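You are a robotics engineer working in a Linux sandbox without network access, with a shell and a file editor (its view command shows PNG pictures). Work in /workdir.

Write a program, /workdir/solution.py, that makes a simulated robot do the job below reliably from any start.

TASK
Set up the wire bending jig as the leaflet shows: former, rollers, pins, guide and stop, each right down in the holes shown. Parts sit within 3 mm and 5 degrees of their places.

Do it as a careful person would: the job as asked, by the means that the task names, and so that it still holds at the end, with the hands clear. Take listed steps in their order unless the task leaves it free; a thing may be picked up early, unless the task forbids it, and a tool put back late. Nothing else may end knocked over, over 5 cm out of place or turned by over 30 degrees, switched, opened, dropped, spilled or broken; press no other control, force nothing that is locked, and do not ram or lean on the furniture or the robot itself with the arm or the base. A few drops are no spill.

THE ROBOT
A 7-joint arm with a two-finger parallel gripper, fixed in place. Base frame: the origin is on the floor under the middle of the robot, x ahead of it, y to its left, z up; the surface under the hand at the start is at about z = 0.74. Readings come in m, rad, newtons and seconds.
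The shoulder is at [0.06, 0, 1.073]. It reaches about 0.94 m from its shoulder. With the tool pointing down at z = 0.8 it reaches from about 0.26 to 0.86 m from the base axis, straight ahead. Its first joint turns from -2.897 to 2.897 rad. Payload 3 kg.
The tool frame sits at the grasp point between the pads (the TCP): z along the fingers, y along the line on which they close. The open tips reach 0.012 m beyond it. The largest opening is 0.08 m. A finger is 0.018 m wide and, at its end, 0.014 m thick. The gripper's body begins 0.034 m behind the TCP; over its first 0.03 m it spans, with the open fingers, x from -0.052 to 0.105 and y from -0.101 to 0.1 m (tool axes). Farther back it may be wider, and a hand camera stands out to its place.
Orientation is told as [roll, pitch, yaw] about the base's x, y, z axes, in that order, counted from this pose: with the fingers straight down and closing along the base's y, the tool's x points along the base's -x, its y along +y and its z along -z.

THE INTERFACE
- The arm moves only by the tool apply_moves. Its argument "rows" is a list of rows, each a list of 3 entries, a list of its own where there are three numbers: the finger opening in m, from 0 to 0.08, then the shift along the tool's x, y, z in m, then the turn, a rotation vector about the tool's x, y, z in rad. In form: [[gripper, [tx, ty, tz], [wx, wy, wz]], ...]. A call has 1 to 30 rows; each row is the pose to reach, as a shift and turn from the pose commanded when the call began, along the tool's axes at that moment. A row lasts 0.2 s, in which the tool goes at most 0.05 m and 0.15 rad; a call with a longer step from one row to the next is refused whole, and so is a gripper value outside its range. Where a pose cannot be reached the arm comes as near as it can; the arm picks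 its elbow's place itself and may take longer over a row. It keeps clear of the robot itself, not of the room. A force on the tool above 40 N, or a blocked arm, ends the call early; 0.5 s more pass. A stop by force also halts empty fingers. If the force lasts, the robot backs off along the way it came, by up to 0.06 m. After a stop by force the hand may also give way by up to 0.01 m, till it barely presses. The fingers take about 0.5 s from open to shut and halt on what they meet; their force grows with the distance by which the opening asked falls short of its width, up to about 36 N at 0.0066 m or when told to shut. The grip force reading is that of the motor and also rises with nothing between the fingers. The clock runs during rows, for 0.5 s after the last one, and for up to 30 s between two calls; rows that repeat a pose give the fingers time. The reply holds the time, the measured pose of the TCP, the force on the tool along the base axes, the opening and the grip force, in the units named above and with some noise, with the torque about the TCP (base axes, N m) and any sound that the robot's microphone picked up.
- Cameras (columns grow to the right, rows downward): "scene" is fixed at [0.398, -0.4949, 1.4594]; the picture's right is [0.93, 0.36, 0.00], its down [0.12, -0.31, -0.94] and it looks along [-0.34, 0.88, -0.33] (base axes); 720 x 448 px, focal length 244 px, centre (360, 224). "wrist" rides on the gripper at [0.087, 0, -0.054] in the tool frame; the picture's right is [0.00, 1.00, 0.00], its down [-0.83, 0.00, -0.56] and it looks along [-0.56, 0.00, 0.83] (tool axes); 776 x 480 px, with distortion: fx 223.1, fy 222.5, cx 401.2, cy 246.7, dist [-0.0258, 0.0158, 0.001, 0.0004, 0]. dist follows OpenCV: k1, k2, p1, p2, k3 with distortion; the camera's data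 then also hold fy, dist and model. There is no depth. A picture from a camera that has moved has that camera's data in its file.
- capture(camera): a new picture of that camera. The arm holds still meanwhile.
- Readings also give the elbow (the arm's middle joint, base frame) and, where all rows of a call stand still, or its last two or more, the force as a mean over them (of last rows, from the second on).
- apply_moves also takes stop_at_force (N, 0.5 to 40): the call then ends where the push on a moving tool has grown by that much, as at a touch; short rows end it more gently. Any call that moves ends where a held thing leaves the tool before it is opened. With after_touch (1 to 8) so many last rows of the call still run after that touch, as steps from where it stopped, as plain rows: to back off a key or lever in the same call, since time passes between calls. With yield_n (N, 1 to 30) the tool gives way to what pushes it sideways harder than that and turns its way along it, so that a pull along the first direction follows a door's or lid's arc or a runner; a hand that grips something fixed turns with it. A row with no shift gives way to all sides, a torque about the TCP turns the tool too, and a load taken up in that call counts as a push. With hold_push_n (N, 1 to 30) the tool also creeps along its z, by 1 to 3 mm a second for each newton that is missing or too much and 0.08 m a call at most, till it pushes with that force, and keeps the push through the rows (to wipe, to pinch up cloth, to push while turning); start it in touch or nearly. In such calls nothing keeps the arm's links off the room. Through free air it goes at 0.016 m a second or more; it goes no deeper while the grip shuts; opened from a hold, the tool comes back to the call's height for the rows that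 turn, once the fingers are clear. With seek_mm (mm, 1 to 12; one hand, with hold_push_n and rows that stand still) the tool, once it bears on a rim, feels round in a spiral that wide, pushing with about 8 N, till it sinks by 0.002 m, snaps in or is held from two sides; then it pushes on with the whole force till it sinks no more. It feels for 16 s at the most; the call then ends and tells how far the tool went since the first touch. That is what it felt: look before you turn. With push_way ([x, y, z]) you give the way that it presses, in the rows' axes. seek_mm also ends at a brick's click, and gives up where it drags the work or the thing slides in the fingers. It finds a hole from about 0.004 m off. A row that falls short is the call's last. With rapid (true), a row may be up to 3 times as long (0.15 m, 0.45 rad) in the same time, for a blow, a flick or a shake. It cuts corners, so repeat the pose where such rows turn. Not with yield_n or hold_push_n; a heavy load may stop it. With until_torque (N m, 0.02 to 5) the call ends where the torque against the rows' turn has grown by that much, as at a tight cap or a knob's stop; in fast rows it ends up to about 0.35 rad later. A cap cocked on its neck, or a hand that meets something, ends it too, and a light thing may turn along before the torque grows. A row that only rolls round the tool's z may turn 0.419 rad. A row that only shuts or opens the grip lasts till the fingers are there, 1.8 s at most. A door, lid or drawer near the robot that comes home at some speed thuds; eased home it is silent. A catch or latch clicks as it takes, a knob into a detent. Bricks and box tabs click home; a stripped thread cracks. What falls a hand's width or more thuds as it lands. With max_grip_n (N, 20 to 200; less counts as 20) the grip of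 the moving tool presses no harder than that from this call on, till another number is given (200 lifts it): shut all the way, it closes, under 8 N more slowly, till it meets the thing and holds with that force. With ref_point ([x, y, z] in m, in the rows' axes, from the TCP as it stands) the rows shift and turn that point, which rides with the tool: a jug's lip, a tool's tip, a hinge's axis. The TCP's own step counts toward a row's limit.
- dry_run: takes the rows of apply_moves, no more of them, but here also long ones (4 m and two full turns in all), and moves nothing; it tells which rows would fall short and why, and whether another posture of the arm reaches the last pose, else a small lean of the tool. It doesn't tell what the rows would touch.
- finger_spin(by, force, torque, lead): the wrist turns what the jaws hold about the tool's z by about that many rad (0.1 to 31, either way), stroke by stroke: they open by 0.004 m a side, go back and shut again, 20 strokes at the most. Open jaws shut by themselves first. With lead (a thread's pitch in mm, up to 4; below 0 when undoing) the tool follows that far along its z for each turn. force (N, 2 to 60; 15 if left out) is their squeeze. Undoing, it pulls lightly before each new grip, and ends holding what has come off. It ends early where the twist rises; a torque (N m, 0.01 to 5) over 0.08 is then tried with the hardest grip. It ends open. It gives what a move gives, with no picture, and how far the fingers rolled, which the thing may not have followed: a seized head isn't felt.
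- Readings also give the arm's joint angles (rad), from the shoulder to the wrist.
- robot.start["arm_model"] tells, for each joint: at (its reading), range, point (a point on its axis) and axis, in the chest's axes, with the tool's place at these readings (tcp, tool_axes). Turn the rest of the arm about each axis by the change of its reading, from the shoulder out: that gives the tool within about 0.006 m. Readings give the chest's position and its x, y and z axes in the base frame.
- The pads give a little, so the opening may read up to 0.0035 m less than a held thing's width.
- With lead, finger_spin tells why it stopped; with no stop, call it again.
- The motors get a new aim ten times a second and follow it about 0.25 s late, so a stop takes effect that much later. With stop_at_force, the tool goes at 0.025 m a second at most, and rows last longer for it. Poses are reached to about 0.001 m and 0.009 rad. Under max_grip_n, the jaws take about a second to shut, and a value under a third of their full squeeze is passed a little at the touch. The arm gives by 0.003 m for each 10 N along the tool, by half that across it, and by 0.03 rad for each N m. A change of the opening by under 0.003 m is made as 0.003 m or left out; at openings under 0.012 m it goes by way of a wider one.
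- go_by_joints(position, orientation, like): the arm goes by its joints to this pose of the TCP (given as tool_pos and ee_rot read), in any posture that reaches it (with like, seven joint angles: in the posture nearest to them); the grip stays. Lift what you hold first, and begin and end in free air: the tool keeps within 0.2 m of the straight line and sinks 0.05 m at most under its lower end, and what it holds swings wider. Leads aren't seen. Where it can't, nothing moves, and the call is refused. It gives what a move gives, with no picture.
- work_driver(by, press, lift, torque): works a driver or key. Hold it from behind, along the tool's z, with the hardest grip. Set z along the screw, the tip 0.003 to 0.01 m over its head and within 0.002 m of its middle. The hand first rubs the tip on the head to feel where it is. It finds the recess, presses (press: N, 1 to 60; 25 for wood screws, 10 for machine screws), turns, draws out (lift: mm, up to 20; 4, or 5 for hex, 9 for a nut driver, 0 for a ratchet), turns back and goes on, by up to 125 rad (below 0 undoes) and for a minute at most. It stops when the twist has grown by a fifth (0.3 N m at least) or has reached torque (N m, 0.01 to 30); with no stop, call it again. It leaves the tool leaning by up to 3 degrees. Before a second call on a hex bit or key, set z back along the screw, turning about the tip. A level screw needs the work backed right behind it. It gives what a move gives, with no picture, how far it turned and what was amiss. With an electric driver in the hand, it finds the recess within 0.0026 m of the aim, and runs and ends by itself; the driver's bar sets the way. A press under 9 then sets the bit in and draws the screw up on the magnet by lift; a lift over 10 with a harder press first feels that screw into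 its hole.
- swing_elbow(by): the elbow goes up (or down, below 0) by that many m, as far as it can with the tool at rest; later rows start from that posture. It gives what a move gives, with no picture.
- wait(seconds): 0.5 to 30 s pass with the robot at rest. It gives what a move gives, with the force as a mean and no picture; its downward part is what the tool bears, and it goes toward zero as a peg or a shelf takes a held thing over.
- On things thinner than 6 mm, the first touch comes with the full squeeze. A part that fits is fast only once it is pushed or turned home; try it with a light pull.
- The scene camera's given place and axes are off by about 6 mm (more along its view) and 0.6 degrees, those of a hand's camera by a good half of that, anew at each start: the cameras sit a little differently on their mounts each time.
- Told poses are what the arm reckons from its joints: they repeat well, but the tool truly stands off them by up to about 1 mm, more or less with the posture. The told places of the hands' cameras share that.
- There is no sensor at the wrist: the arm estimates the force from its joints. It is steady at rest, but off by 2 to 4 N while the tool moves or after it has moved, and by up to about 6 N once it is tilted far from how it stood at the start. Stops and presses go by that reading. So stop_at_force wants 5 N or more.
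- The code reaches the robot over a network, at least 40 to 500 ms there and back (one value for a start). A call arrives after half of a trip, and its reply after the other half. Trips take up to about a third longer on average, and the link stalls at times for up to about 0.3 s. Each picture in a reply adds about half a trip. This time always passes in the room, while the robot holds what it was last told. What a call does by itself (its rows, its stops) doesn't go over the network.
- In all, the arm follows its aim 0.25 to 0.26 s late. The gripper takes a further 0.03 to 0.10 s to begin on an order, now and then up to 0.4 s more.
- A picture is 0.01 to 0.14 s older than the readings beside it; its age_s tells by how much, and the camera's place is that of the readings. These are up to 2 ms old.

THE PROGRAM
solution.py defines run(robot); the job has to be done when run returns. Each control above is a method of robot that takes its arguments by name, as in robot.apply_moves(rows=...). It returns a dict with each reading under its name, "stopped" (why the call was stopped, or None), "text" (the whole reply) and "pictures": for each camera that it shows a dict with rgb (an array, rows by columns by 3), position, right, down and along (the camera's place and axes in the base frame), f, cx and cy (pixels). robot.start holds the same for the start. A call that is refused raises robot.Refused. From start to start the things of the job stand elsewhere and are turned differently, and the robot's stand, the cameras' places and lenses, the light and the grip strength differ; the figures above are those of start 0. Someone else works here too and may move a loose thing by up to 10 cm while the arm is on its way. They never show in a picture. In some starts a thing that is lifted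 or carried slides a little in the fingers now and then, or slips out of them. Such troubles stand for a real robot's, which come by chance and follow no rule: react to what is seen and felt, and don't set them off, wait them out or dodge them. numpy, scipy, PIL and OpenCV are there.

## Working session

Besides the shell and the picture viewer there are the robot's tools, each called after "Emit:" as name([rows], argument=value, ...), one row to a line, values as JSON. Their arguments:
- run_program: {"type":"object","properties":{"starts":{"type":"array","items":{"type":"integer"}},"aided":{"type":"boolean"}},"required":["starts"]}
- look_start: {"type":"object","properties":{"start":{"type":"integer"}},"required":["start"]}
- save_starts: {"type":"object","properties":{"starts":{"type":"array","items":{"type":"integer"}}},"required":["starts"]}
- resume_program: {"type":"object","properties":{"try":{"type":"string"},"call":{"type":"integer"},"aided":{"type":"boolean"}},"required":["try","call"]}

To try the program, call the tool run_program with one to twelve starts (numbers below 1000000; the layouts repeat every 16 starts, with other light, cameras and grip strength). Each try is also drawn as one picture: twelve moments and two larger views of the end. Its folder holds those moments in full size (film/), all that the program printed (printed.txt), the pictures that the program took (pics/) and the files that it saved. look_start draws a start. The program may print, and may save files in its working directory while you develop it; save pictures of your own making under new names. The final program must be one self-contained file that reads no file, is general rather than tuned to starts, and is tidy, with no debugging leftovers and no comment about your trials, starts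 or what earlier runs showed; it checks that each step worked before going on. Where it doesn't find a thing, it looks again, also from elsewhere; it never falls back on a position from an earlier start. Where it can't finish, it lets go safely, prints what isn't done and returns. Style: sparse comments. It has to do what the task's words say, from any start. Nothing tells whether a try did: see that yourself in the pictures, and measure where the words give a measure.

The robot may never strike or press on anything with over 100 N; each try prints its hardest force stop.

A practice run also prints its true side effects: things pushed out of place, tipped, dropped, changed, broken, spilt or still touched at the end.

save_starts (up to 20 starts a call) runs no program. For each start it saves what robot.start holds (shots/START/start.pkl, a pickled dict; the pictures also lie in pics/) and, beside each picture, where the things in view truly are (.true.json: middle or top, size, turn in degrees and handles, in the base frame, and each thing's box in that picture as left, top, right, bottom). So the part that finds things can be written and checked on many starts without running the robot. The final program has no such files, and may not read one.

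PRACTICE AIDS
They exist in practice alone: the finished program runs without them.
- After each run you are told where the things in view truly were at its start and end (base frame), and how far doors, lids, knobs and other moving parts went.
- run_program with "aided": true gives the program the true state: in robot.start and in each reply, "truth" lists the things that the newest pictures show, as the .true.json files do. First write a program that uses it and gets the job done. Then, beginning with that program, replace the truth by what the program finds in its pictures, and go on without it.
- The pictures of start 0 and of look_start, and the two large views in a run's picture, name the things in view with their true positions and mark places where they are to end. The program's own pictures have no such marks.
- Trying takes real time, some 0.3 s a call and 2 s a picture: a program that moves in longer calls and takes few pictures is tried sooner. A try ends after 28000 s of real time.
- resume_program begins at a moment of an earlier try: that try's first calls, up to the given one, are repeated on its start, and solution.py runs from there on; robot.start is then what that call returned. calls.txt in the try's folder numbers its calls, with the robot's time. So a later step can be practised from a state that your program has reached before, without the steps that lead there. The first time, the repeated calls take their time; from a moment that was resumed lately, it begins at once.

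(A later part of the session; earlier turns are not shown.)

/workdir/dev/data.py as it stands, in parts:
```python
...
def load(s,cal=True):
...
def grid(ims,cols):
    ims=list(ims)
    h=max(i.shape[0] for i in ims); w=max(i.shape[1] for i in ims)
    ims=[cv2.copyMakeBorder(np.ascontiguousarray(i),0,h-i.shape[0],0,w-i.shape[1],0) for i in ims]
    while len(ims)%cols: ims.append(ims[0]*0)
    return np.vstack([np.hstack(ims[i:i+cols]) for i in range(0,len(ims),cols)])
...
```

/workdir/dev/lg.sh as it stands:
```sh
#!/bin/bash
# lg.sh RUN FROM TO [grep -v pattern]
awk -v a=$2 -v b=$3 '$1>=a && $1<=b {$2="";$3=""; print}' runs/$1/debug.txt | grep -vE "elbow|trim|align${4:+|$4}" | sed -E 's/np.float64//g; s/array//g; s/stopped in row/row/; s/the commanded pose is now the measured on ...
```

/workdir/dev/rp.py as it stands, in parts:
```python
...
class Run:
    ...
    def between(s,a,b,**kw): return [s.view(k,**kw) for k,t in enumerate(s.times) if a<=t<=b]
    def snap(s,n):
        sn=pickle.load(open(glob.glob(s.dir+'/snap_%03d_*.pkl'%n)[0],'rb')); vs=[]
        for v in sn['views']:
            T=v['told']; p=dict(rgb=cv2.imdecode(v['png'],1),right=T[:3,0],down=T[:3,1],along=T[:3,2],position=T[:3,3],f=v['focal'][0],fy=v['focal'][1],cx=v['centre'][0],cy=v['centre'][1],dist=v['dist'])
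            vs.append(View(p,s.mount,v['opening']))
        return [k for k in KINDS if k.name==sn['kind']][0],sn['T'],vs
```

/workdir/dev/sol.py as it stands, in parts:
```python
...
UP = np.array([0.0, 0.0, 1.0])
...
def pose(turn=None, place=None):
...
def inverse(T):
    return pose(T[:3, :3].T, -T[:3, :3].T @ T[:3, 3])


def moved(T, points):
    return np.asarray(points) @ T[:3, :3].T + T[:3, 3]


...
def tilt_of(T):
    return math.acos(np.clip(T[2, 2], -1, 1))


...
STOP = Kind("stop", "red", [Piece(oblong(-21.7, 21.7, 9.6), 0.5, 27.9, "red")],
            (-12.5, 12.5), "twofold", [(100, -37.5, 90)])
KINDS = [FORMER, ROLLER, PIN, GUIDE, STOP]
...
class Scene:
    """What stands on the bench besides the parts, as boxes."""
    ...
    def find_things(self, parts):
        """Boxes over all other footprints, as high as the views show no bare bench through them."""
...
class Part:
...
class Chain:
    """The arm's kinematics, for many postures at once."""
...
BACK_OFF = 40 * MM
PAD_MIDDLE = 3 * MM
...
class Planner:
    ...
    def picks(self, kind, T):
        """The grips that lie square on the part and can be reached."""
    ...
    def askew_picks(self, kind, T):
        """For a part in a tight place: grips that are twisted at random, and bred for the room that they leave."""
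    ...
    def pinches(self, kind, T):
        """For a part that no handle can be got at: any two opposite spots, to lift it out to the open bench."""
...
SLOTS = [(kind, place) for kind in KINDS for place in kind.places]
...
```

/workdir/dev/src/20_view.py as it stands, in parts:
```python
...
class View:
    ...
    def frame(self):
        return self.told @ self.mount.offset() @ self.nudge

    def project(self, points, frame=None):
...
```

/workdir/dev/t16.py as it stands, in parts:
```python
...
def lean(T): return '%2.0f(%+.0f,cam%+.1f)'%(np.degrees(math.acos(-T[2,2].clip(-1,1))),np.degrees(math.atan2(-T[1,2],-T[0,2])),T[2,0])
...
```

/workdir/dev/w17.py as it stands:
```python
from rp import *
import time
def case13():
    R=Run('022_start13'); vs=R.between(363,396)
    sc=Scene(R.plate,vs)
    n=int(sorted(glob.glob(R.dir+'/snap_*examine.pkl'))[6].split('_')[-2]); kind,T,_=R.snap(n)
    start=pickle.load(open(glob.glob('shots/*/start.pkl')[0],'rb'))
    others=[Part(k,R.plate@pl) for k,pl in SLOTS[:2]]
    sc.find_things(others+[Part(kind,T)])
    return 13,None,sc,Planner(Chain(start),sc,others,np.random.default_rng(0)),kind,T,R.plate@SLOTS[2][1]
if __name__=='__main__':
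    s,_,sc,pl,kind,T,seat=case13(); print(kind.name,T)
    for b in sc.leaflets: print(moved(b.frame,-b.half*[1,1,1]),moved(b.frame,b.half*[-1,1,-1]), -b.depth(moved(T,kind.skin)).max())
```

```bash
cd /workdir && W=200 dev/lg.sh 024_start72 0 900 'sight' | tail -50
```

```text
368.7 last look agree 0.92 fit 0.99 [-0.359 -0.154 -0.051]
374.6 closed None width 43.9/43.4 25.1 [-0.4, -1.0, 0.2] [-0.034 0.17 -0.468]
377.1 hand score 2.69 fit 0.95 [-0.009 0.07 0.338] [0. 0. 0.] width 43.9
390.1 lag ((0.0035307941038370833), (0.009092288901684405)) [-0.047 0.668 -0.401 1.785 0.353 0.749 0.949] t: 390.1 tool_pos: [0.6622, -0.2645, 0.8432] ee_rot: [0.007, -0.011, -1.578] ft_force: [-0.7, 
391.7 off ((0.0030299890913172743), (0.008632672600434566)) None
394.7 hand score 2.79 fit 0.95 [-0.056 0.006 -0.02 ] [0. 0. 0.] width 43.9
401.1 off ((0.00798674316416639), (0.00550043969093431)) row 17: the force on the tool
401.1 insert guide row 17: the force o [-0.12 0.365 0.016] [-0.8, 0.2, 1.7]
404.5 sits guide agree 0.89 fit 0.98 [-0.036 -0.015 -0.314] tilt 0.0
413.8 lag ((0.002959768137972347), (0.006742507215627632)) [0.424 1. -0.164 1.072 -0.093 0.864 0.822] t: 413.8 tool_pos: [0.8433, 0.2351, 0.8864] ee_rot: [-0.003, -0.299, -0.419] ft_force: [0.0, -2.8,
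415.4 off ((0.0028531912325056945), (0.004187584613830158)) None
418.4 examine stop fit 0.94 (([875.525, 223.337, 754.824]), 'tilt 0.0')
418.4 PLAN stop askew_picks cost 3.28 (0, 24, 0, 'x', 43.4, 0.2) z [0.385 -0.31 -0.869] goal [0.675 -0.102 0.76 ] tilt 0 True z [0.463 -0.003 -0.886]
429.2 last look agree 0.89 fit 0.93 [0.197 -0.062 0.04 ]
435.1 closed None width 46.1/43.4 24.7 [0.8, -2.5, 0.7] [0.542 -0.436 0.582]
438.7 RETRY the fingers did not shut well on the stop
470.5 survey [('stop', [0.875, 0.221, 0.769], 0)]
482.8 examine stop fit 0.93 (([876.142, 223.363, 754.991]), 'tilt 0.0')
482.8 PLAN stop askew_picks cost 6.26 (0, 18, 0, 'x', 43.4, 0.05) z [0.515 -0.505 -0.693] goal [0.456 -0.003 0.753] tilt 0 False z [-0.713 -0. -0.701]
503.5 last look agree 0.96 fit 0.99 [0.381 -0.119 0.018]
509.4 closed None width 45.2/43.4 25.0 [0.7, -3.5, 0.7] [-0.139 -0.289 1.11 ]
511.9 off ((0.0003806222679171896), (0.0055060065291414675)) row 10: the held thing left t
511.9 RETRY row 10: the held thing left the tool; 
555.0 examine stop fit 0.93 (([888.877, 215.037, 752.913]), 'tilt 90.0')
555.0 survey [('stop', [0.899, 0.205, 0.753], 90)]
561.6 examine stop fit 0.94 (([888.681, 215.389, 753.149]), 'tilt 90.0')
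561.6 RETRY the stop could not be gripped where it lay
592.2 survey [('stop', [0.893, 0.2, 0.759], 54)]
604.3 examine stop fit 0.92 (([889.129, 215.123, 752.813]), 'tilt 90.0')
604.3 RETRY the stop could not be gripped where it lay
653.1 examine stop fit 0.94 (([888.926, 215.035, 752.793]), 'tilt 90.0')
653.1 survey [('stop', [0.899, 0.205, 0.753], 90)]
659.7 examine stop fit 0.93 (([888.675, 215.372, 753.061]), 'tilt 90.0')
659.7 RETRY the stop could not be gripped where it lay
691.0 survey [('stop', [0.893, 0.201, 0.759], 53)]
701.7 examine stop fit 0.92 (([888.805, 215.544, 753.182]), 'tilt 90.0')
701.7 RETRY the stop could not be gripped where it lay
733.0 survey [('stop', [0.901, 0.203, 0.751], 70)]
745.3 examine stop fit 0.93 (([889.093, 215.054, 752.713]), 'tilt 90.0')
745.3 RETRY the stop could not be gripped where it lay
778.3 survey [('stop', [0.9, 0.203, 0.751], 78)]
792.1 examine stop fit 0.94 (([888.604, 214.963, 752.716]), 'tilt 90.0')
792.1 RETRY the stop could not be gripped where it lay
834.0 examine stop fit 0.94 (([889.096, 214.796, 752.9 ]), 'tilt 90.0')
834.0 survey [('stop', [0.899, 0.205, 0.753], 90)]
840.8 examine stop fit 0.94 (([888.759, 215.162, 752.963]), 'tilt 90.0')
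840.8 RETRY the stop could not be gripped where it lay
872.6 survey [('stop', [0.895, 0.201, 0.758], 54)]
884.4 examine stop fit 0.93 (([889.384, 214.886, 749.949]), 'tilt 81.3')
884.4 RETRY the stop could not be gripped where it lay
```

View /workdir/runs/024_start68/film.png

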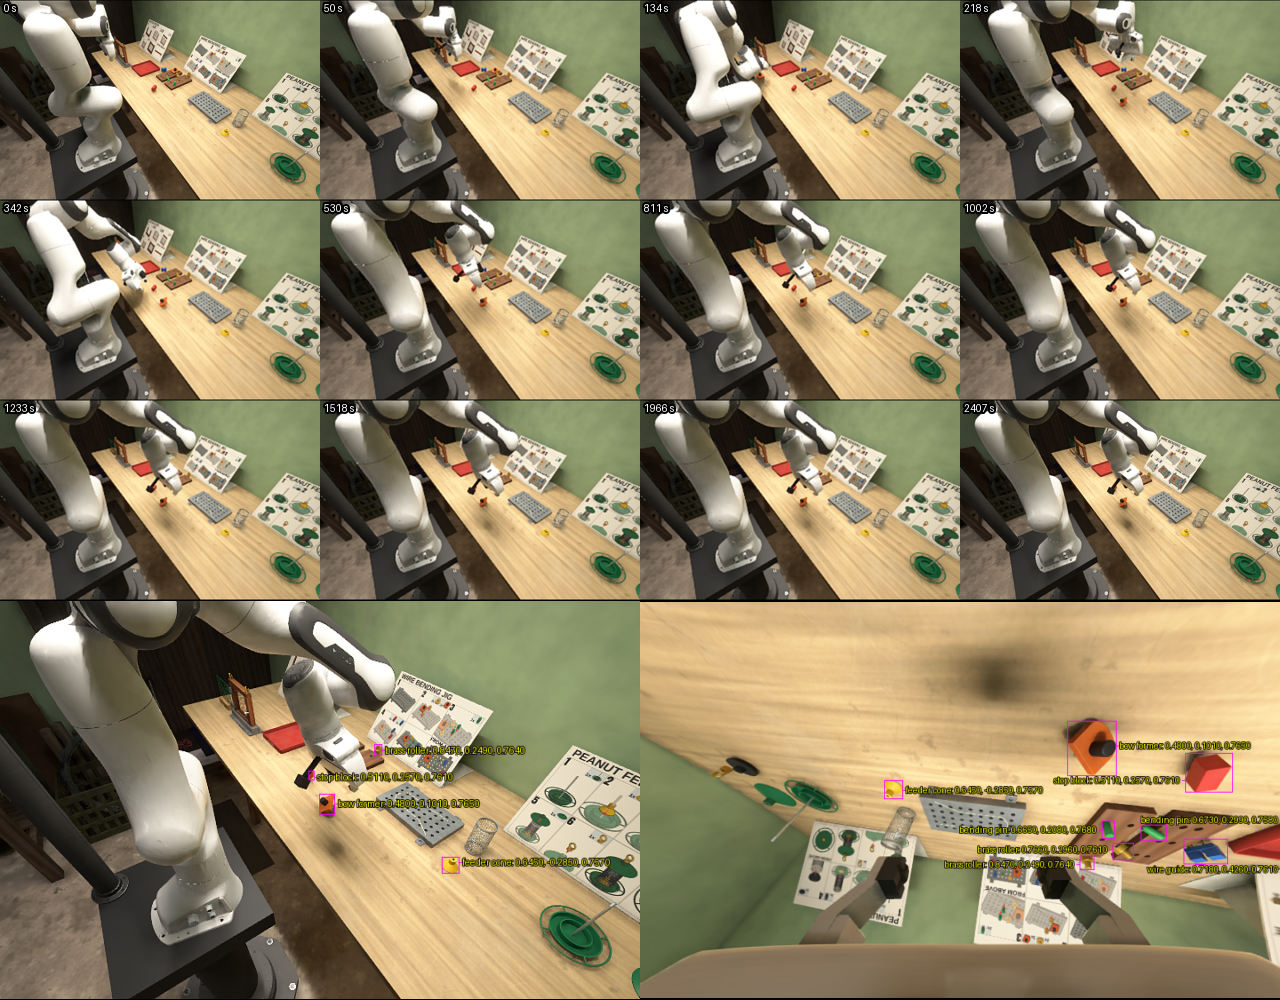

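```bash
cd /workdir && W=200 dev/lg.sh 024_start68 310 700 'sight' | head -60; awk '$2>205 && $2<285' runs/024_start68/calls.txt | cut -c1-150; ls runs/024_start68 | grep -v snap
```

```text
338.9 examine former fit 0.54 (([487.591, 94.821, 761.424]), 'tilt 39.6')
338.9 survey [('roller', [0.765, 0.301, 0.765], 35), ('pin', [0.673, 0.304, 0.762], 51), ('pin', [0.665, 0.209, 0.775], 0), ('guide', [0.718, 0.427, 0.768], 0), ('roller', [0.846, 0.25, 0.771], 0), ('
341.9 no way [0.55 -0.388 1. ] [0. 0. -1.] [1.726 0.515 -0.887 2.302 2.758 -0.574 -1.178]
347.1 lag ((0.016359294225492187), (0.004865783494930868)) [1.827 0.525 -1.023 2.306 2.852 -0.578 -1.295] t: 347.1 tool_pos: [0.3911, 0.1803, 0.9084] ee_rot: [0.005, -0.599, -0.737] ft_force: [1.6, 0.
348.8 off ((0.016359294225492187), (0.004865783494930868)) the arm fell short
348.8 RETRY there is no clear way
349.8 no way [0.42 -0.188 1. ] [0. 0. -1.] [1.827 0.525 -1.023 2.306 2.852 -0.578 -1.295]
354.4 lag ((0.024175607541486944), (0.013803732527941892)) [1.85 0.503 -1.045 2.318 2.831 -0.574 -1.286] t: 354.4 tool_pos: [0.3913, 0.1784, 0.9143] ee_rot: [0.016, -0.597, -0.733] ft_force: [0.6, 0.5
356.0 off ((0.024167953988701658), (0.013803732527941892)) the arm fell short
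356.0 RETRY there is no clear way
357.0 no way [0.42 -0.188 1. ] [0. 0. -1.] [1.85 0.503 -1.045 2.318 2.831 -0.574 -1.286]
361.6 lag ((0.02410767512639907), (0.010295621945744784)) [1.894 0.506 -1.1 2.325 2.852 -0.572 -1.318] t: 361.6 tool_pos: [0.3914, 0.1779, 0.9202] ee_rot: [0.025, -0.602, -0.733] ft_force: [1.8, 0.8, 
363.2 off ((0.024110993343286386), (0.010295621945744784)) the arm fell short
363.2 RETRY there is no clear way
364.2 no way [0.42 -0.188 1. ] [0. 0. -1.] [1.894 0.506 -1.1 2.325 2.852 -0.572 -1.318]
368.5 lag ((0.024026027553467947), (0.00851193600397678)) [1.92 0.487 -1.124 2.334 2.834 -0.578 -1.306] t: 368.5 tool_pos: [0.391, 0.1768, 0.9262] ee_rot: [0.035, -0.6, -0.738] ft_force: [2.1, 0.7, -2
370.1 off ((0.0241302714448056), (0.00851193600397678)) the arm fell short
370.1 RETRY there is no clear way
371.1 no way [0.42 -0.188 1. ] [0. 0. -1.] [1.92 0.487 -1.124 2.334 2.834 -0.578 -1.306]
375.6 lag ((0.02436985843208788), (0.011995967885584661)) [1.962 0.483 -1.18 2.342 2.852 -0.571 -1.34 ] t: 375.6 tool_pos: [0.3914, 0.1749, 0.9318] ee_rot: [0.045, -0.601, -0.735] ft_force: [1.3, -0.7
377.3 off ((0.024362676371860396), (0.011995967885584661)) the arm fell short
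377.3 RETRY there is no clear way
378.2 no way [0.42 -0.188 1. ] [0. 0. -1.] [1.962 0.483 -1.18 2.342 2.852 -0.571 -1.34 ]
382.9 lag ((0.02362646820834629), (0.010282769343071376)) [1.993 0.468 -1.206 2.351 2.829 -0.574 -1.328] t: 382.9 tool_pos: [0.3919, 0.174, 0.9382] ee_rot: [0.052, -0.604, -0.731] ft_force: [2.3, -0.1
384.5 off ((0.023630911958703538), (0.008824265884153807)) the arm fell short
384.5 RETRY there is no clear way
385.5 no way [0.42 -0.188 1. ] [0. 0. -1.] [1.993 0.468 -1.208 2.351 2.831 -0.574 -1.328]
390.0 lag ((0.0243464576478798), (0.009360396199309876)) [2.035 0.471 -1.265 2.354 2.859 -0.572 -1.365] t: 390.0 tool_pos: [0.3918, 0.1724, 0.9439] ee_rot: [0.063, -0.602, -0.738] ft_force: [-1.4, -0.
391.7 off ((0.024352823244954677), (0.009360396199309876)) the arm fell short
391.7 RETRY there is no clear way
392.7 no way [0.42 -0.188 1. ] [0. 0. -1.] [2.035 0.471 -1.265 2.354 2.859 -0.574 -1.365]
397.1 lag ((0.024536299639513662), (0.012121384817573458)) [2.068 0.454 -1.299 2.365 2.838 -0.572 -1.358] t: 397.1 tool_pos: [0.3921, 0.171, 0.9494] ee_rot: [0.073, -0.6, -0.735] ft_force: [-1.1, 0.3,
398.8 off ((0.024531204617792384), (0.011957318675427977)) the arm fell short
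398.8 RETRY there is no clear way
399.8 no way [0.42 -0.188 1. ] [0. 0. -1.] [2.068 0.454 -1.297 2.365 2.838 -0.572 -1.358]
404.1 lag ((0.02401353784847208), (0.014108264837248937)) [2.119 0.461 -1.353 2.374 2.848 -0.569 -1.379] t: 404.1 tool_pos: [0.392, 0.1703, 0.9554] ee_rot: [0.084, -0.609, -0.733] ft_force: [-0.2, -1.
405.8 off ((0.024013329631685836), (0.014108264837248937)) the arm fell short
405.8 RETRY there is no clear way
406.8 no way [0.42 -0.188 1. ] [0. 0. -1.] [2.117 0.461 -1.353 2.374 2.848 -0.569 -1.379]
411.2 lag ((0.02423819300195458), (0.00534612465501679)) [2.147 0.443 -1.382 2.377 2.831 -0.576 -1.372] t: 411.2 tool_pos: [0.3925, 0.169, 0.9612] ee_rot: [0.09, -0.607, -0.737] ft_force: [1.4, 2.1, -
412.9 off ((0.024243762084297064), (0.00534612465501679)) the arm fell short
412.9 RETRY there is no clear way
413.8 no way [0.42 -0.188 1. ] [0. 0. -1.] [2.145 0.443 -1.382 2.377 2.833 -0.576 -1.372]
418.2 lag ((0.024562166028263954), (0.013681944819340779)) [2.19 0.45 -1.443 2.382 2.859 -0.569 -1.417] t: 418.2 tool_pos: [0.3932, 0.1673, 0.9667] ee_rot: [0.101, -0.607, -0.733] ft_force: [0.4, 1.5,
419.8 off ((0.024562166028263954), (0.013681944819340779)) the arm fell short
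419.8 RETRY there is no clear way
420.8 no way [0.42 -0.188 1. ] [0. 0. -1.] [2.19 0.45 -1.443 2.382 2.859 -0.569 -1.417]
425.2 lag ((0.02384135063288156), (0.013477236334893417)) [2.232 0.445 -1.484 2.389 2.843 -0.572 -1.405] t: 425.2 tool_pos: [0.3931, 0.1659, 0.9729] ee_rot: [0.115, -0.614, -0.74] ft_force: [1.4, 0.6,
426.9 off ((0.023847431727546723), (0.012070130439725912)) the arm fell short
426.9 RETRY there is no clear way
427.9 no way [0.42 -0.188 1. ] [0. 0. -1.] [2.231 0.447 -1.484 2.389 2.843 -0.572 -1.405]
431.8 lag ((0.02710295186875398), (0.009055384765430349)) [2.25 0.438 -1.503 2.393 2.833 -0.574 -1.407] t: 431.8 tool_pos: [0.3931, 0.1654, 0.9758] ee_rot: [0.113, -0.615, -0.731] ft_force: [1.9, 0.5,
433.4 off ((0.027300366297908777), (0.009055384765430349)) the arm fell short
433.4 RETRY there is no clear way
434.4 no way [0.42 -0.188 1. ] [0. 0. -1.] [2.25 0.438 -1.501 2.393 2.833 -0.574 -1.405]
438.8 lag ((0.02488774798972382), (0.01082320206913598)) [2.285 0.447 -1.553 2.395 2.859 -0.572 -1.443] t: 438.8 tool_pos: [0.3936, 0.1637, 0.9808] ee_rot: [0.126, -0.613, -0.738] ft_force: [1.0, 1.2,
440.5 off ((0.02488774798972382), (0.01082320206913598)) the arm fell short
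440.5 RETRY there is no clear way
441.4 no way [0.42 -0.188 1. ] [0. 0. -1.] [2.285 0.447 -1.553 2.395 2.859 -0.572 -1.443]
445.9 lag ((0.027000370367830054), (0.0)) [2.295 0.442 -1.566 2.393 2.855 -0.579 -1.443] t: 445.9 tool_pos: [0.3937, 0.1638, 0.9838] ee_rot: [0.126, -0.613, -0.738] ft_force: [1.7, 0.4, -0.9] torque: 
111 206.5 s apply_moves
112 206.7 s capture
113 217.7 s apply_moves
114 221.6 s apply_moves
115 225.5 s apply_moves
116 226.4 s swing_elbow
117 226.6 s capture
118 227.7 s swing_elbow
119 232.3 s apply_moves
120 235.9 s apply_moves
121 239.4 s apply_moves
122 245.0 s apply_moves
123 246.7 s swing_elbow
124 246.9 s capture
125 247.9 s swing_elbow
126 249.6 s apply_moves
127 250.9 s swing_elbow
128 251.0 s capture
129 254.0 s swing_elbow
130 255.3 s apply_moves
131 256.5 s swing_elbow
132 256.6 s capture
133 257.7 s swing_elbow
134 261.3 s apply_moves
135 262.4 s swing_elbow
136 266.0 s apply_moves
137 267.1 s swing_elbow
138 270.7 s apply_moves
139 271.9 s swing_elbow
140 275.8 s apply_moves
141 276.9 s swing_elbow
142 280.7 s apply_moves
143 284.4 s apply_moves
calls.txt
debug.txt
film
film.png
pics
printed.txt
solution.py
```

```bash
cd /workdir && ls runs/024_start72/*.jpg | sed -n 30,45p; cat > dev/w27.py <<'E'
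from rp import *
R=Run('024_start72')
vs=R.between(410,420)[:2]+R.between(425,432)[:1]+R.between(500,506)[:1]+R.between(550,562)[:2]
cv2.imwrite('v/a.png',grid([(255*(v.rgb[...,::-1]/255.)**0.7).astype(np.uint8) for v in vs],2))
E
python dev/w27.py; for r in runs/0{17,18,19}_start{8,24,40,56}; do [ -f $r/debug.txt ] && { echo $r; grep -A3 "PLAN stop" $r/debug.txt | cut -c1-220; }; done
```

```text
runs/024_start72/snap_030_hand.jpg
runs/024_start72/snap_031_sits.jpg
runs/024_start72/snap_032_examine.jpg
runs/024_start72/snap_033_last.jpg
runs/024_start72/snap_034_examine.jpg
runs/024_start72/snap_035_last.jpg
runs/024_start72/snap_036_examine.jpg
runs/024_start72/snap_037_examine.jpg
runs/024_start72/snap_038_examine.jpg
runs/024_start72/snap_039_examine.jpg
runs/024_start72/snap_040_examine.jpg
runs/024_start72/snap_041_examine.jpg
runs/024_start72/snap_042_examine.jpg
runs/024_start72/snap_043_examine.jpg
runs/024_start72/snap_044_examine.jpg
runs/024_start72/snap_045_examine.jpg
runs/017_start40
 618.6   47  779 PLAN stop askew_picks cost 3.42 (0, 25, 0, 90, 43.4, 0.2) z [ 0.41  -0.336 -0.848] goal [ 0.675 -0.101  0.761] tilt 0 True z [ 0.499 -0.001 -0.867]
 629.8   48  789 last look agree 0.76 fit 0.89 [ 0.167 -0.245  0.047]
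 636.6   48  795 closed None width 45.9/43.4 31.9 [-2.0, -1.4, 0.2] [ 0.446 -0.057  0.78 ]
 640.7   48  799 RETRY the fingers did not shut well on the stop
--
 690.4   56  865 PLAN stop askew_picks cost 6.40 (0, 18, 0, 90, 43.4, 0.05) z [ 0.526 -0.504 -0.684] goal [ 0.459 -0.003  0.754] tilt 0 False z [-0.72   0.    -0.694]
 712.2   56  882 last look agree 0.81 fit 0.99 [ 0.36  -0.334  0.019]
 719.0   56  887 closed None width 44.1/43.4 32.0 [-2.8, -0.7, 2.4] [0.082 0.233 0.896]
 721.9   56  893   hand score 2.53 fit 0.96 [-1.034  0.01   0.985] [-0.    -0.    -0.001] width 44.1
--
 771.6   58  938 PLAN stop picks cost 0.22 (0, 18, 0, 90, 43.4, 0.05) z [ 0.087 -0.003 -0.996] goal [ 0.588 -0.288  0.761] tilt 0 True z [-0.    -0.087 -0.996]
 783.8   59  946 last look agree 0.66 fit 0.87 [0.352 0.104 0.019]
 790.8   59  950 closed None width 44.0/43.4 31.5 [0.0, 0.1, -0.5] [ 0.625  0.256 -0.036]
 793.6   59  956   hand score 1.89 fit 0.71 [-0.141  0.009 -1.615] [-0. -0.  0.] width 44.0
runs/019_start56
 428.6   45  654 PLAN stop askew_picks cost 4.26 (0, 25, 0, 90, 43.4, 0.2) z [ 0.524 -0.508 -0.684] goal [ 0.45  -0.006  0.753] tilt 0 False z [-0.724  0.    -0.69 ]
 448.1   45  670 last look agree 0.94 fit 0.99 [ 0.154 -0.566  0.011]
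 454.2   45  676 closed None width 44.1/43.4 38.2 [1.6, -1.0, 0.3] [0.204 0.027 0.243]
 456.9   45  682   hand score 2.23 fit 0.96 [-3.457  0.004  3.328] [-0.     0.    -0.001] width 44.1
--
 497.3   48  739 PLAN stop picks cost 0.19 (0, 18, 0, 90, 43.4, 0.05) z [ 0. -0. -1.] goal [ 0.588 -0.287  0.76 ] tilt 0 True z [ 0.  0. -1.]
 507.0   48  750 last look agree 0.95 fit 0.92 [ 0.077 -0.065 -0.057]
 513.0   48  756 closed None width 44.1/43.4 38.8 [0.7, -0.1, 0.3] [-0.097  0.282 -0.566]
 515.6   48  762   hand score 1.95 fit 0.75 [-0.009  0.004 -1.206] [ 0.  0. -0.] width 44.1
```

View /workdir/v/a.png

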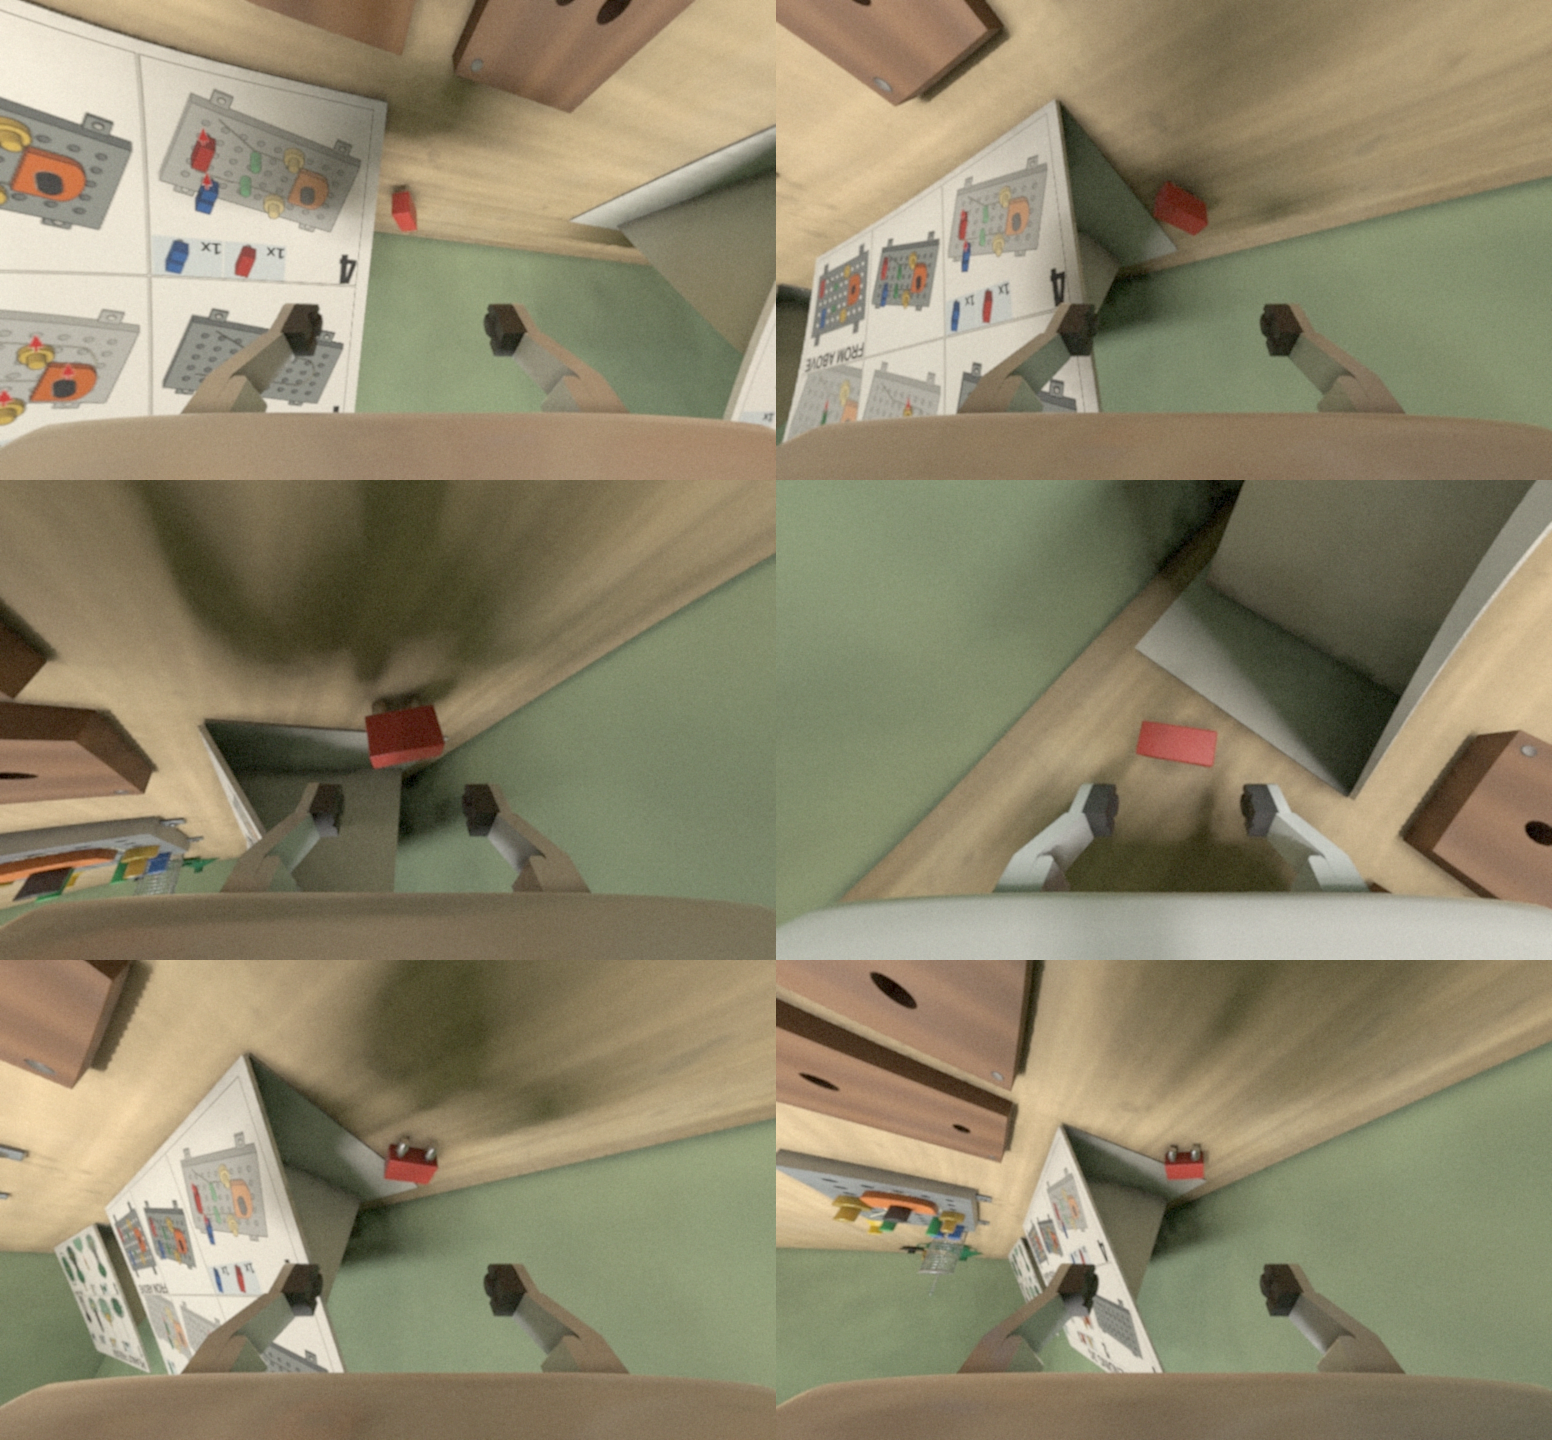

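```bash
cd /workdir && cat > dev/w28.py <<'E'
from rp import *
for d in sorted(glob.glob('runs/0[12]*_start*')):
    if not os.path.exists(d+'/debug.txt') or not glob.glob(d+'/snap_*_last.pkl'): continue
    L=open(d+'/debug.txt').read().split('\n'); lasts=sorted(glob.glob(d+'/snap_*_last.pkl')); k=-1; plan=None
    for i,l in enumerate(L):
        if ' PLAN ' in l: plan=l
        if 'last look' in l:
            k+=1
            if 'askew' not in plan: continue
            sn=pickle.load(open(lasts[k],'rb')); kind=[q for q in KINDS if q.name==sn['kind']][0]
            tool=sn['views'][0]['told']@inverse(sn['mount']['told'])@pose(None,[0,0,BACK_OFF])
            G=inverse(sn['T'])@tool
            nxt=[x for x in L[i+1:i+7] if 'closed' in x or 'hand' in x or 'RETRY' in x][:2]
            print(d[5:],kind.name,re.search(r'\(.*?\)',plan)[0],'close',G[:3,1].round(2),'z',G[:3,2].round(2),'pad',(moved(G,PAD_MIDDLE*UP)*1e3).round(1),'|',' | '.join(re.sub(r'\s+',' ',x[17:])[:62 if 'hand' in x else 32] for x in nxt))
E
python dev/w28.py; cat dev/w18.py
```

```text
from w7 import *
from w17 import case13
for s,D,sc,pl,kind,T,seat in itertools.chain([case13()],cases()):
    c=moved(T,kind.middle); P=pl.picks(kind,T); A=P or pl.askew_picks(kind,T)
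    if A: print(s,kind.name,'has picks',len(P),len(A)); continue
    t0=time.time(); Q=pl.pinches(kind,T); t1=time.time()-t0; w=pl.transfer(kind,Q,None)
    print(s,kind.name,'t%.0f'%np.degrees(tilt_of(T)),'r %.2f'%np.hypot(*c[:2]),(c-sc.plate[:3,3]),'pinch',len(Q),'%.1fs'%t1,w and ('w%.0f'%w.pick.handle.width,lean(w.pick.tool),'c %.2f'%w.pick.cost,'-> t%.0f'%np.degrees(tilt_of(w.goal)),lean(w.goal@inverse(w.pick.hold))),flush=True)Traceback (most recent call last):
  File "/workdir/dev/w28.py", line 9, in <module>
    if 'askew' not in plan: continue
       ^^^^^^^^^^^^^^^^^^^
TypeError: argument of type 'NoneType' is not iterable
```

```bash
cd /workdir && sed -i "s/if 'askew' not in plan/if not plan or 'askew' not in plan/" dev/w28.py && python dev/w28.py; cat dev/w17.py
```

```text
015_start16 former (-4.3, 8, 0, 90, 52.3, 0.8) close [-0.97  0.01 -0.23] z [ 0.18 -0.59 -0.79] pad [-4.6  6.5 14.4] | closed None width 53.4/52.3 36.2 |  hand 0 agree 0.13 fit 0.61 [-0.166 0.175 -0.113] [-0. -0.001 
015_start19 stop (12.5, 18, 0, 0, 19.2, 0.4) close [-0.22  0.97 -0.06] z [-0.64 -0.19 -0.75] pad [12.6  0.2 18.1] | closed None width 20.0/19.2 27.6 |  hand 0 agree 0.53 fit 0.90 [-0.092 0.411 -0.14 ] [-0. 0. 0.00
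017_start32 former (0, 24, 12.6, None, 21.6, 0) close [-0.98 -0.19 -0.02] z [ 0.14 -0.63 -0.77] pad [-0.6  2.4 27.3] | closed None width 21.1/21.6 31.5 |  hand score 0.98 fit 0.34 [ 1.3 0.258 -1.765] [ 0. 0.001 -0.04
017_start35 stop (12.5, 18, 0, 0, 19.2, 0.4) close [-0.29  0.96 -0.04] z [-0.63 -0.21 -0.75] pad [15.4  0.4 19. ] | closed None width 19.9/19.2 40.1 |  hand score 2.90 fit 0.96 [-0.017 0.102 0.114] [-0. 0. -0.001]
017_start40 stop (0, 25, 0, 90, 43.4, 0.2) close [0.98 0.   0.21] z [ 0.18 -0.5  -0.85] pad [-1.1  3.3 23.7] | closed None width 45.9/43.4 31.9 | RETRY the fingers did not shut w
017_start40 stop (0, 18, 0, 90, 43.4, 0.05) close [ 0.98  0.19 -0.09] z [-0.2   0.7  -0.68] pad [ 0.7 -5.4 18.3] | closed None width 44.1/43.4 32.0 |  hand score 2.53 fit 0.96 [-1.034 0.01 0.985] [-0. -0. -0.001]
017_start42 pin (0, 25, 0, None, 14.6, 0.1) close [ 0.37 -0.9  -0.21] z [ 0.74  0.43 -0.51] pad [-6.4 -3.1 25. ] | closed None width 13.6/14.6 41.7 |  hand score 0.76 fit 0.16 [0.088 0.004 0.144] [ 0. -0. 0.] wid
019_start48 former (0, 24, 12.6, None, 21.6, 0) close [-0.99 -0.1  -0.06] z [ 0.1  -0.6  -0.79] pad [-10.1   3.7  27.1] | closed None width 21.1/21.6 29.8 |  hand score 1.25 fit 0.42 [-0.302 0.392 0.12 ] [ 0.001 0.001 -
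019_start51 stop (12.5, 18, 0, 0, 19.2, 0.4) close [ 0.26 -0.96 -0.06] z [ 0.63  0.22 -0.75] pad [-15.7   0.3  16.6] | closed None width 19.8/19.2 38.5 |  hand score 2.49 fit 0.95 [ 0.42 0.051 -0.132] [ 0. 0.001 -0.0
019_start56 stop (0, 25, 0, 90, 43.4, 0.2) close [-0.98 -0.19 -0.07] z [ 0.19 -0.71 -0.68] pad [-0.1  3.4 26.1] | closed None width 44.1/43.4 38.2 |  hand score 2.23 fit 0.96 [-3.457 0.004 3.328] [-0. 0. -0.001]
020_start0 former (0, 24, 12.6, None, 21.6, 0) close [-0.99 -0.08 -0.06] z [ 0.1  -0.59 -0.8 ] pad [-9.2  2.7 27.3] | closed None width 21.0/21.6 36.3 |  hand score 1.46 fit 0.47 [ 0.732 0.084 -1.342] [ 0.002 0. -0.
022_start0 former (0, 24, 12.6, 'round', 21.6, 0) close [-0.98 -0.22  0.  ] z [ 0.14 -0.63 -0.77] pad [ 0.1  1.3 29.4] | closed None width 21.0/21.6 36.3 |  hand score 1.29 fit 0.44 [ 0.358 0.146 -0.809] [ 0.001 0.001 
022_start14 roller (0, 10, 0, 'round', 30.6, 0) close [-0.07 -0.95 -0.3 ] z [ 0.71  0.16 -0.68] pad [-4.3 -2.1 14.4] | closed None width 29.4/30.6 30.6 |  hand score 2.72 fit 0.97 [0.096 0.079 2.381] [-0. -0. -0.001]
022_start3 stop (12.5, 18, 0, 'y', 19.2, 0.4) close [-0.26  0.97 -0.04] z [-0.63 -0.2  -0.75] pad [17.2  0.6 18.4] | closed None width 19.8/19.2 26.9 |  hand score 2.40 fit 0.92 [-0.667 0.077 0.977] [-0. -0. -0.001
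022_start8 stop (0, 25, 0, 'x', 43.4, 0.2) close [-0.98 -0.04  0.18] z [-0.17  0.56 -0.81] pad [-0.6 -2.7 24. ] | closed None width 44.5/43.4 44.4 |  hand score 2.00 fit 0.90 [ 1.145 -0.027 1.668] [-0. -0.001 0.
024_start64 former (0, 24, 12.6, 'round', 21.6, 0) close [-1.   -0.08 -0.04] z [ 0.08 -0.63 -0.78] pad [-9.6  1.2 26.8] | closed None width 21.1/21.6 42.7 |  hand score 1.55 fit 0.54 [ 0.895 0.32 -1.373] [ 0.001 0.001 -
024_start67 stop (12.5, 18, 0, 'y', 19.2, 0.4) close [ 0.3  -0.95 -0.02] z [ 0.64  0.21 -0.74] pad [-15.5  -1.6  17.4] | closed None width 19.8/19.2 39.1 |  hand score 2.26 fit 0.89 [ 2.215 -0.228 -2.582] [-0.001 -0. 0
024_start72 stop (0, 24, 0, 'x', 43.4, 0.2) close [-0.98  0.01  0.19] z [-0.16  0.47 -0.87] pad [ 2.2 -2.  23.7] | closed None width 46.1/43.4 24.7 | RETRY the fingers did not shut w
024_start72 stop (0, 18, 0, 'x', 43.4, 0.05) close [ 0.98  0.18 -0.09] z [-0.19  0.69 -0.7 ] pad [ 1.1 -3.  18.1] | closed None width 45.2/43.4 25.0 | RETRY stopped in row 10: the hel
from rp import *
import time
def case13():
    R=Run('022_start13'); vs=R.between(363,396)
    sc=Scene(R.plate,vs)
    n=int(sorted(glob.glob(R.dir+'/snap_*examine.pkl'))[6].split('_')[-2]); kind,T,_=R.snap(n)
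    start=pickle.load(open(glob.glob('shots/*/start.pkl')[0],'rb'))
    others=[Part(k,R.plate@pl) for k,pl in SLOTS[:2]]
    sc.find_things(others+[Part(kind,T)])
    return 13,None,sc,Planner(Chain(start),sc,others,np.random.default_rng(0)),kind,T,R.plate@SLOTS[2][1]
if __name__=='__main__':
    s,_,sc,pl,kind,T,seat=case13(); print(kind.name,T)
    for b in sc.leaflets: print(moved(b.frame,-b.half*[1,1,1]),moved(b.frame,b.half*[-1,1,-1]), -b.depth(moved(T,kind.skin)).max())
```

```bash
cd /workdir && cat > dev/w29.py <<'E'
from rp import *
from t16 import lean
def case72():
    R=Run('024_start72'); vs=R.between(440,471)
    sc=Scene(R.plate,vs); start=pickle.load(open(glob.glob('shots/*/start.pkl')[0],'rb'))
    others=[Part(k,R.plate@pl) for k,pl in SLOTS[:6]]
    kind,T0,v0=R.snap(34); _,T1,v1=R.snap(37)
    sc.find_things(others+[Part(kind,T0)])
    return R,sc,Planner(Chain(start),sc,others,np.random.default_rng(0)),T0,T1,v0,v1
if __name__=='__main__':
    R,sc,pl,T0,T1,v0,v1=case72()
    for b in sc.leaflets: print('leaf',moved(b.frame,-b.half*[1,1,1]),moved(b.frame,b.half*[-1,1,-1]))
    print('wall',sc.wall.frame[0,3]-sc.wall.half[0],[ (b.frame[:3,3],b.half) for b in sc.things])
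    full=list(pl.obstacles)
    for name,drop in (('all',[]),('no leaf',sc.leaflets),('no wall',[sc.wall]),('neither',sc.leaflets+[sc.wall])):
        pl.obstacles=[b for b in full if b not in drop]
        for T in (T0,T1):
            P=sorted(pl.picks(STOP,T),key=lambda p:p.cost); A=pl.askew_picks(STOP,T); Q=pl.pinches(STOP,T)
            print(name,'t%.0f'%np.degrees(tilt_of(T)),len(P),len(A),len(Q),[(p.handle.axis,lean(p.tool),round(p.cost,2)) for p in P[:3]],flush=True)
    ims=[]
    for v in R.between(410,420)[1:2]+R.between(500,506)[:1]+R.between(550,562)[:2]:
        im=(255*(v.rgb[...,::-1]/255.)**0.7).astype(np.uint8).copy()
        for b in sc.leaflets:
            C=np.array(list(itertools.product((-1,1),repeat=3)))*b.half
            for i,j in itertools.combinations(range(8),2):
                if bin(i^j).count('1')==1:
                    P=moved(b.frame,np.linspace(C[i],C[j],40)); P=P[moved(inverse(v.frame),P)[:,2]>0.03]
                    if len(P)>1: cv2.polylines(im,[np.rint(v.project(P)).astype(np.int32)],False,(255,0,255),1)
        P=np.linspace([sc.wall.frame[0,3]-sc.wall.half[0],0,sc.level],[sc.wall.frame[0,3]-sc.wall.half[0],0.5,sc.level],40); P=P[moved(inverse(v.frame),P)[:,2]>0.03]
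        cv2.polylines(im,[np.rint(v.project(P)).astype(np.int32)],False,(255,255,0),1)
        ims.append(im)
    cv2.imwrite('v/a.png',grid(ims,2))
E
python dev/w29.py
```

```text
leaf [0.68 0.48 0.74] [0.68 0.9  0.74]
leaf [ 0.78 -0.25  0.74] [0.77 0.18 0.74]
leaf [ 0.79 -0.82  0.74] [ 0.79 -0.39  0.74]
leaf [0.99 0.58 0.74] [0.99 0.87 0.74]
wall 0.9870000000000005 [(array([0.4 , 0.67, 0.93]), array([0.11, 0.05, 0.2 ])), (array([ 0.54, -0.38,  0.79]), array([0.03, 0.03, 0.05])), (array([ 0.63, -0.69,  0.93]), array([0.06, 0.08, 0.2 ])), (array([ 0.66, -0.4 ,  0.89]), array([0.03, 0.04, 0.15])), (array([ 0.68, -0.46,  0.79]), array([0.02, 0.02, 0.05])), (array([ 0.69, -0.81,  0.78]), array([0.01, 0.02, 0.04])), (array([ 0.86, -0.86,  0.93]), array([0.04, 0.02, 0.2 ])), (array([0.93, 0.77, 0.93]), array([0.04, 0.13, 0.2 ]))]
all t0 0 40 1 []
all t90 0 0 0 []
no leaf t0 110 40 40 [('y', '25(-150,cam-0.4)', np.float64(0.18)), ('y', '30(-150,cam-0.5)', np.float64(0.24)), ('y', '20(-150,cam-0.3)', np.float64(0.3))]
no leaf t90 9 0 22 [('z', '30(-136,cam-0.5)', np.float64(1.6)), ('z', '30(-136,cam-0.5)', np.float64(1.72)), ('z', '25(-136,cam-0.4)', np.float64(1.73))]
no wall t0 0 40 2 []
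no wall t90 0 0 0 []
neither t0 110 40 40 [('y', '25(-150,cam-0.4)', np.float64(0.18)), ('y', '30(-150,cam-0.5)', np.float64(0.24)), ('y', '20(-150,cam-0.3)', np.float64(0.3))]
neither t90 9 0 18 [('z', '30(-136,cam-0.5)', np.float64(1.6)), ('z', '30(-136,cam-0.5)', np.float64(1.72)), ('z', '25(-136,cam-0.4)', np.float64(1.73))]
```

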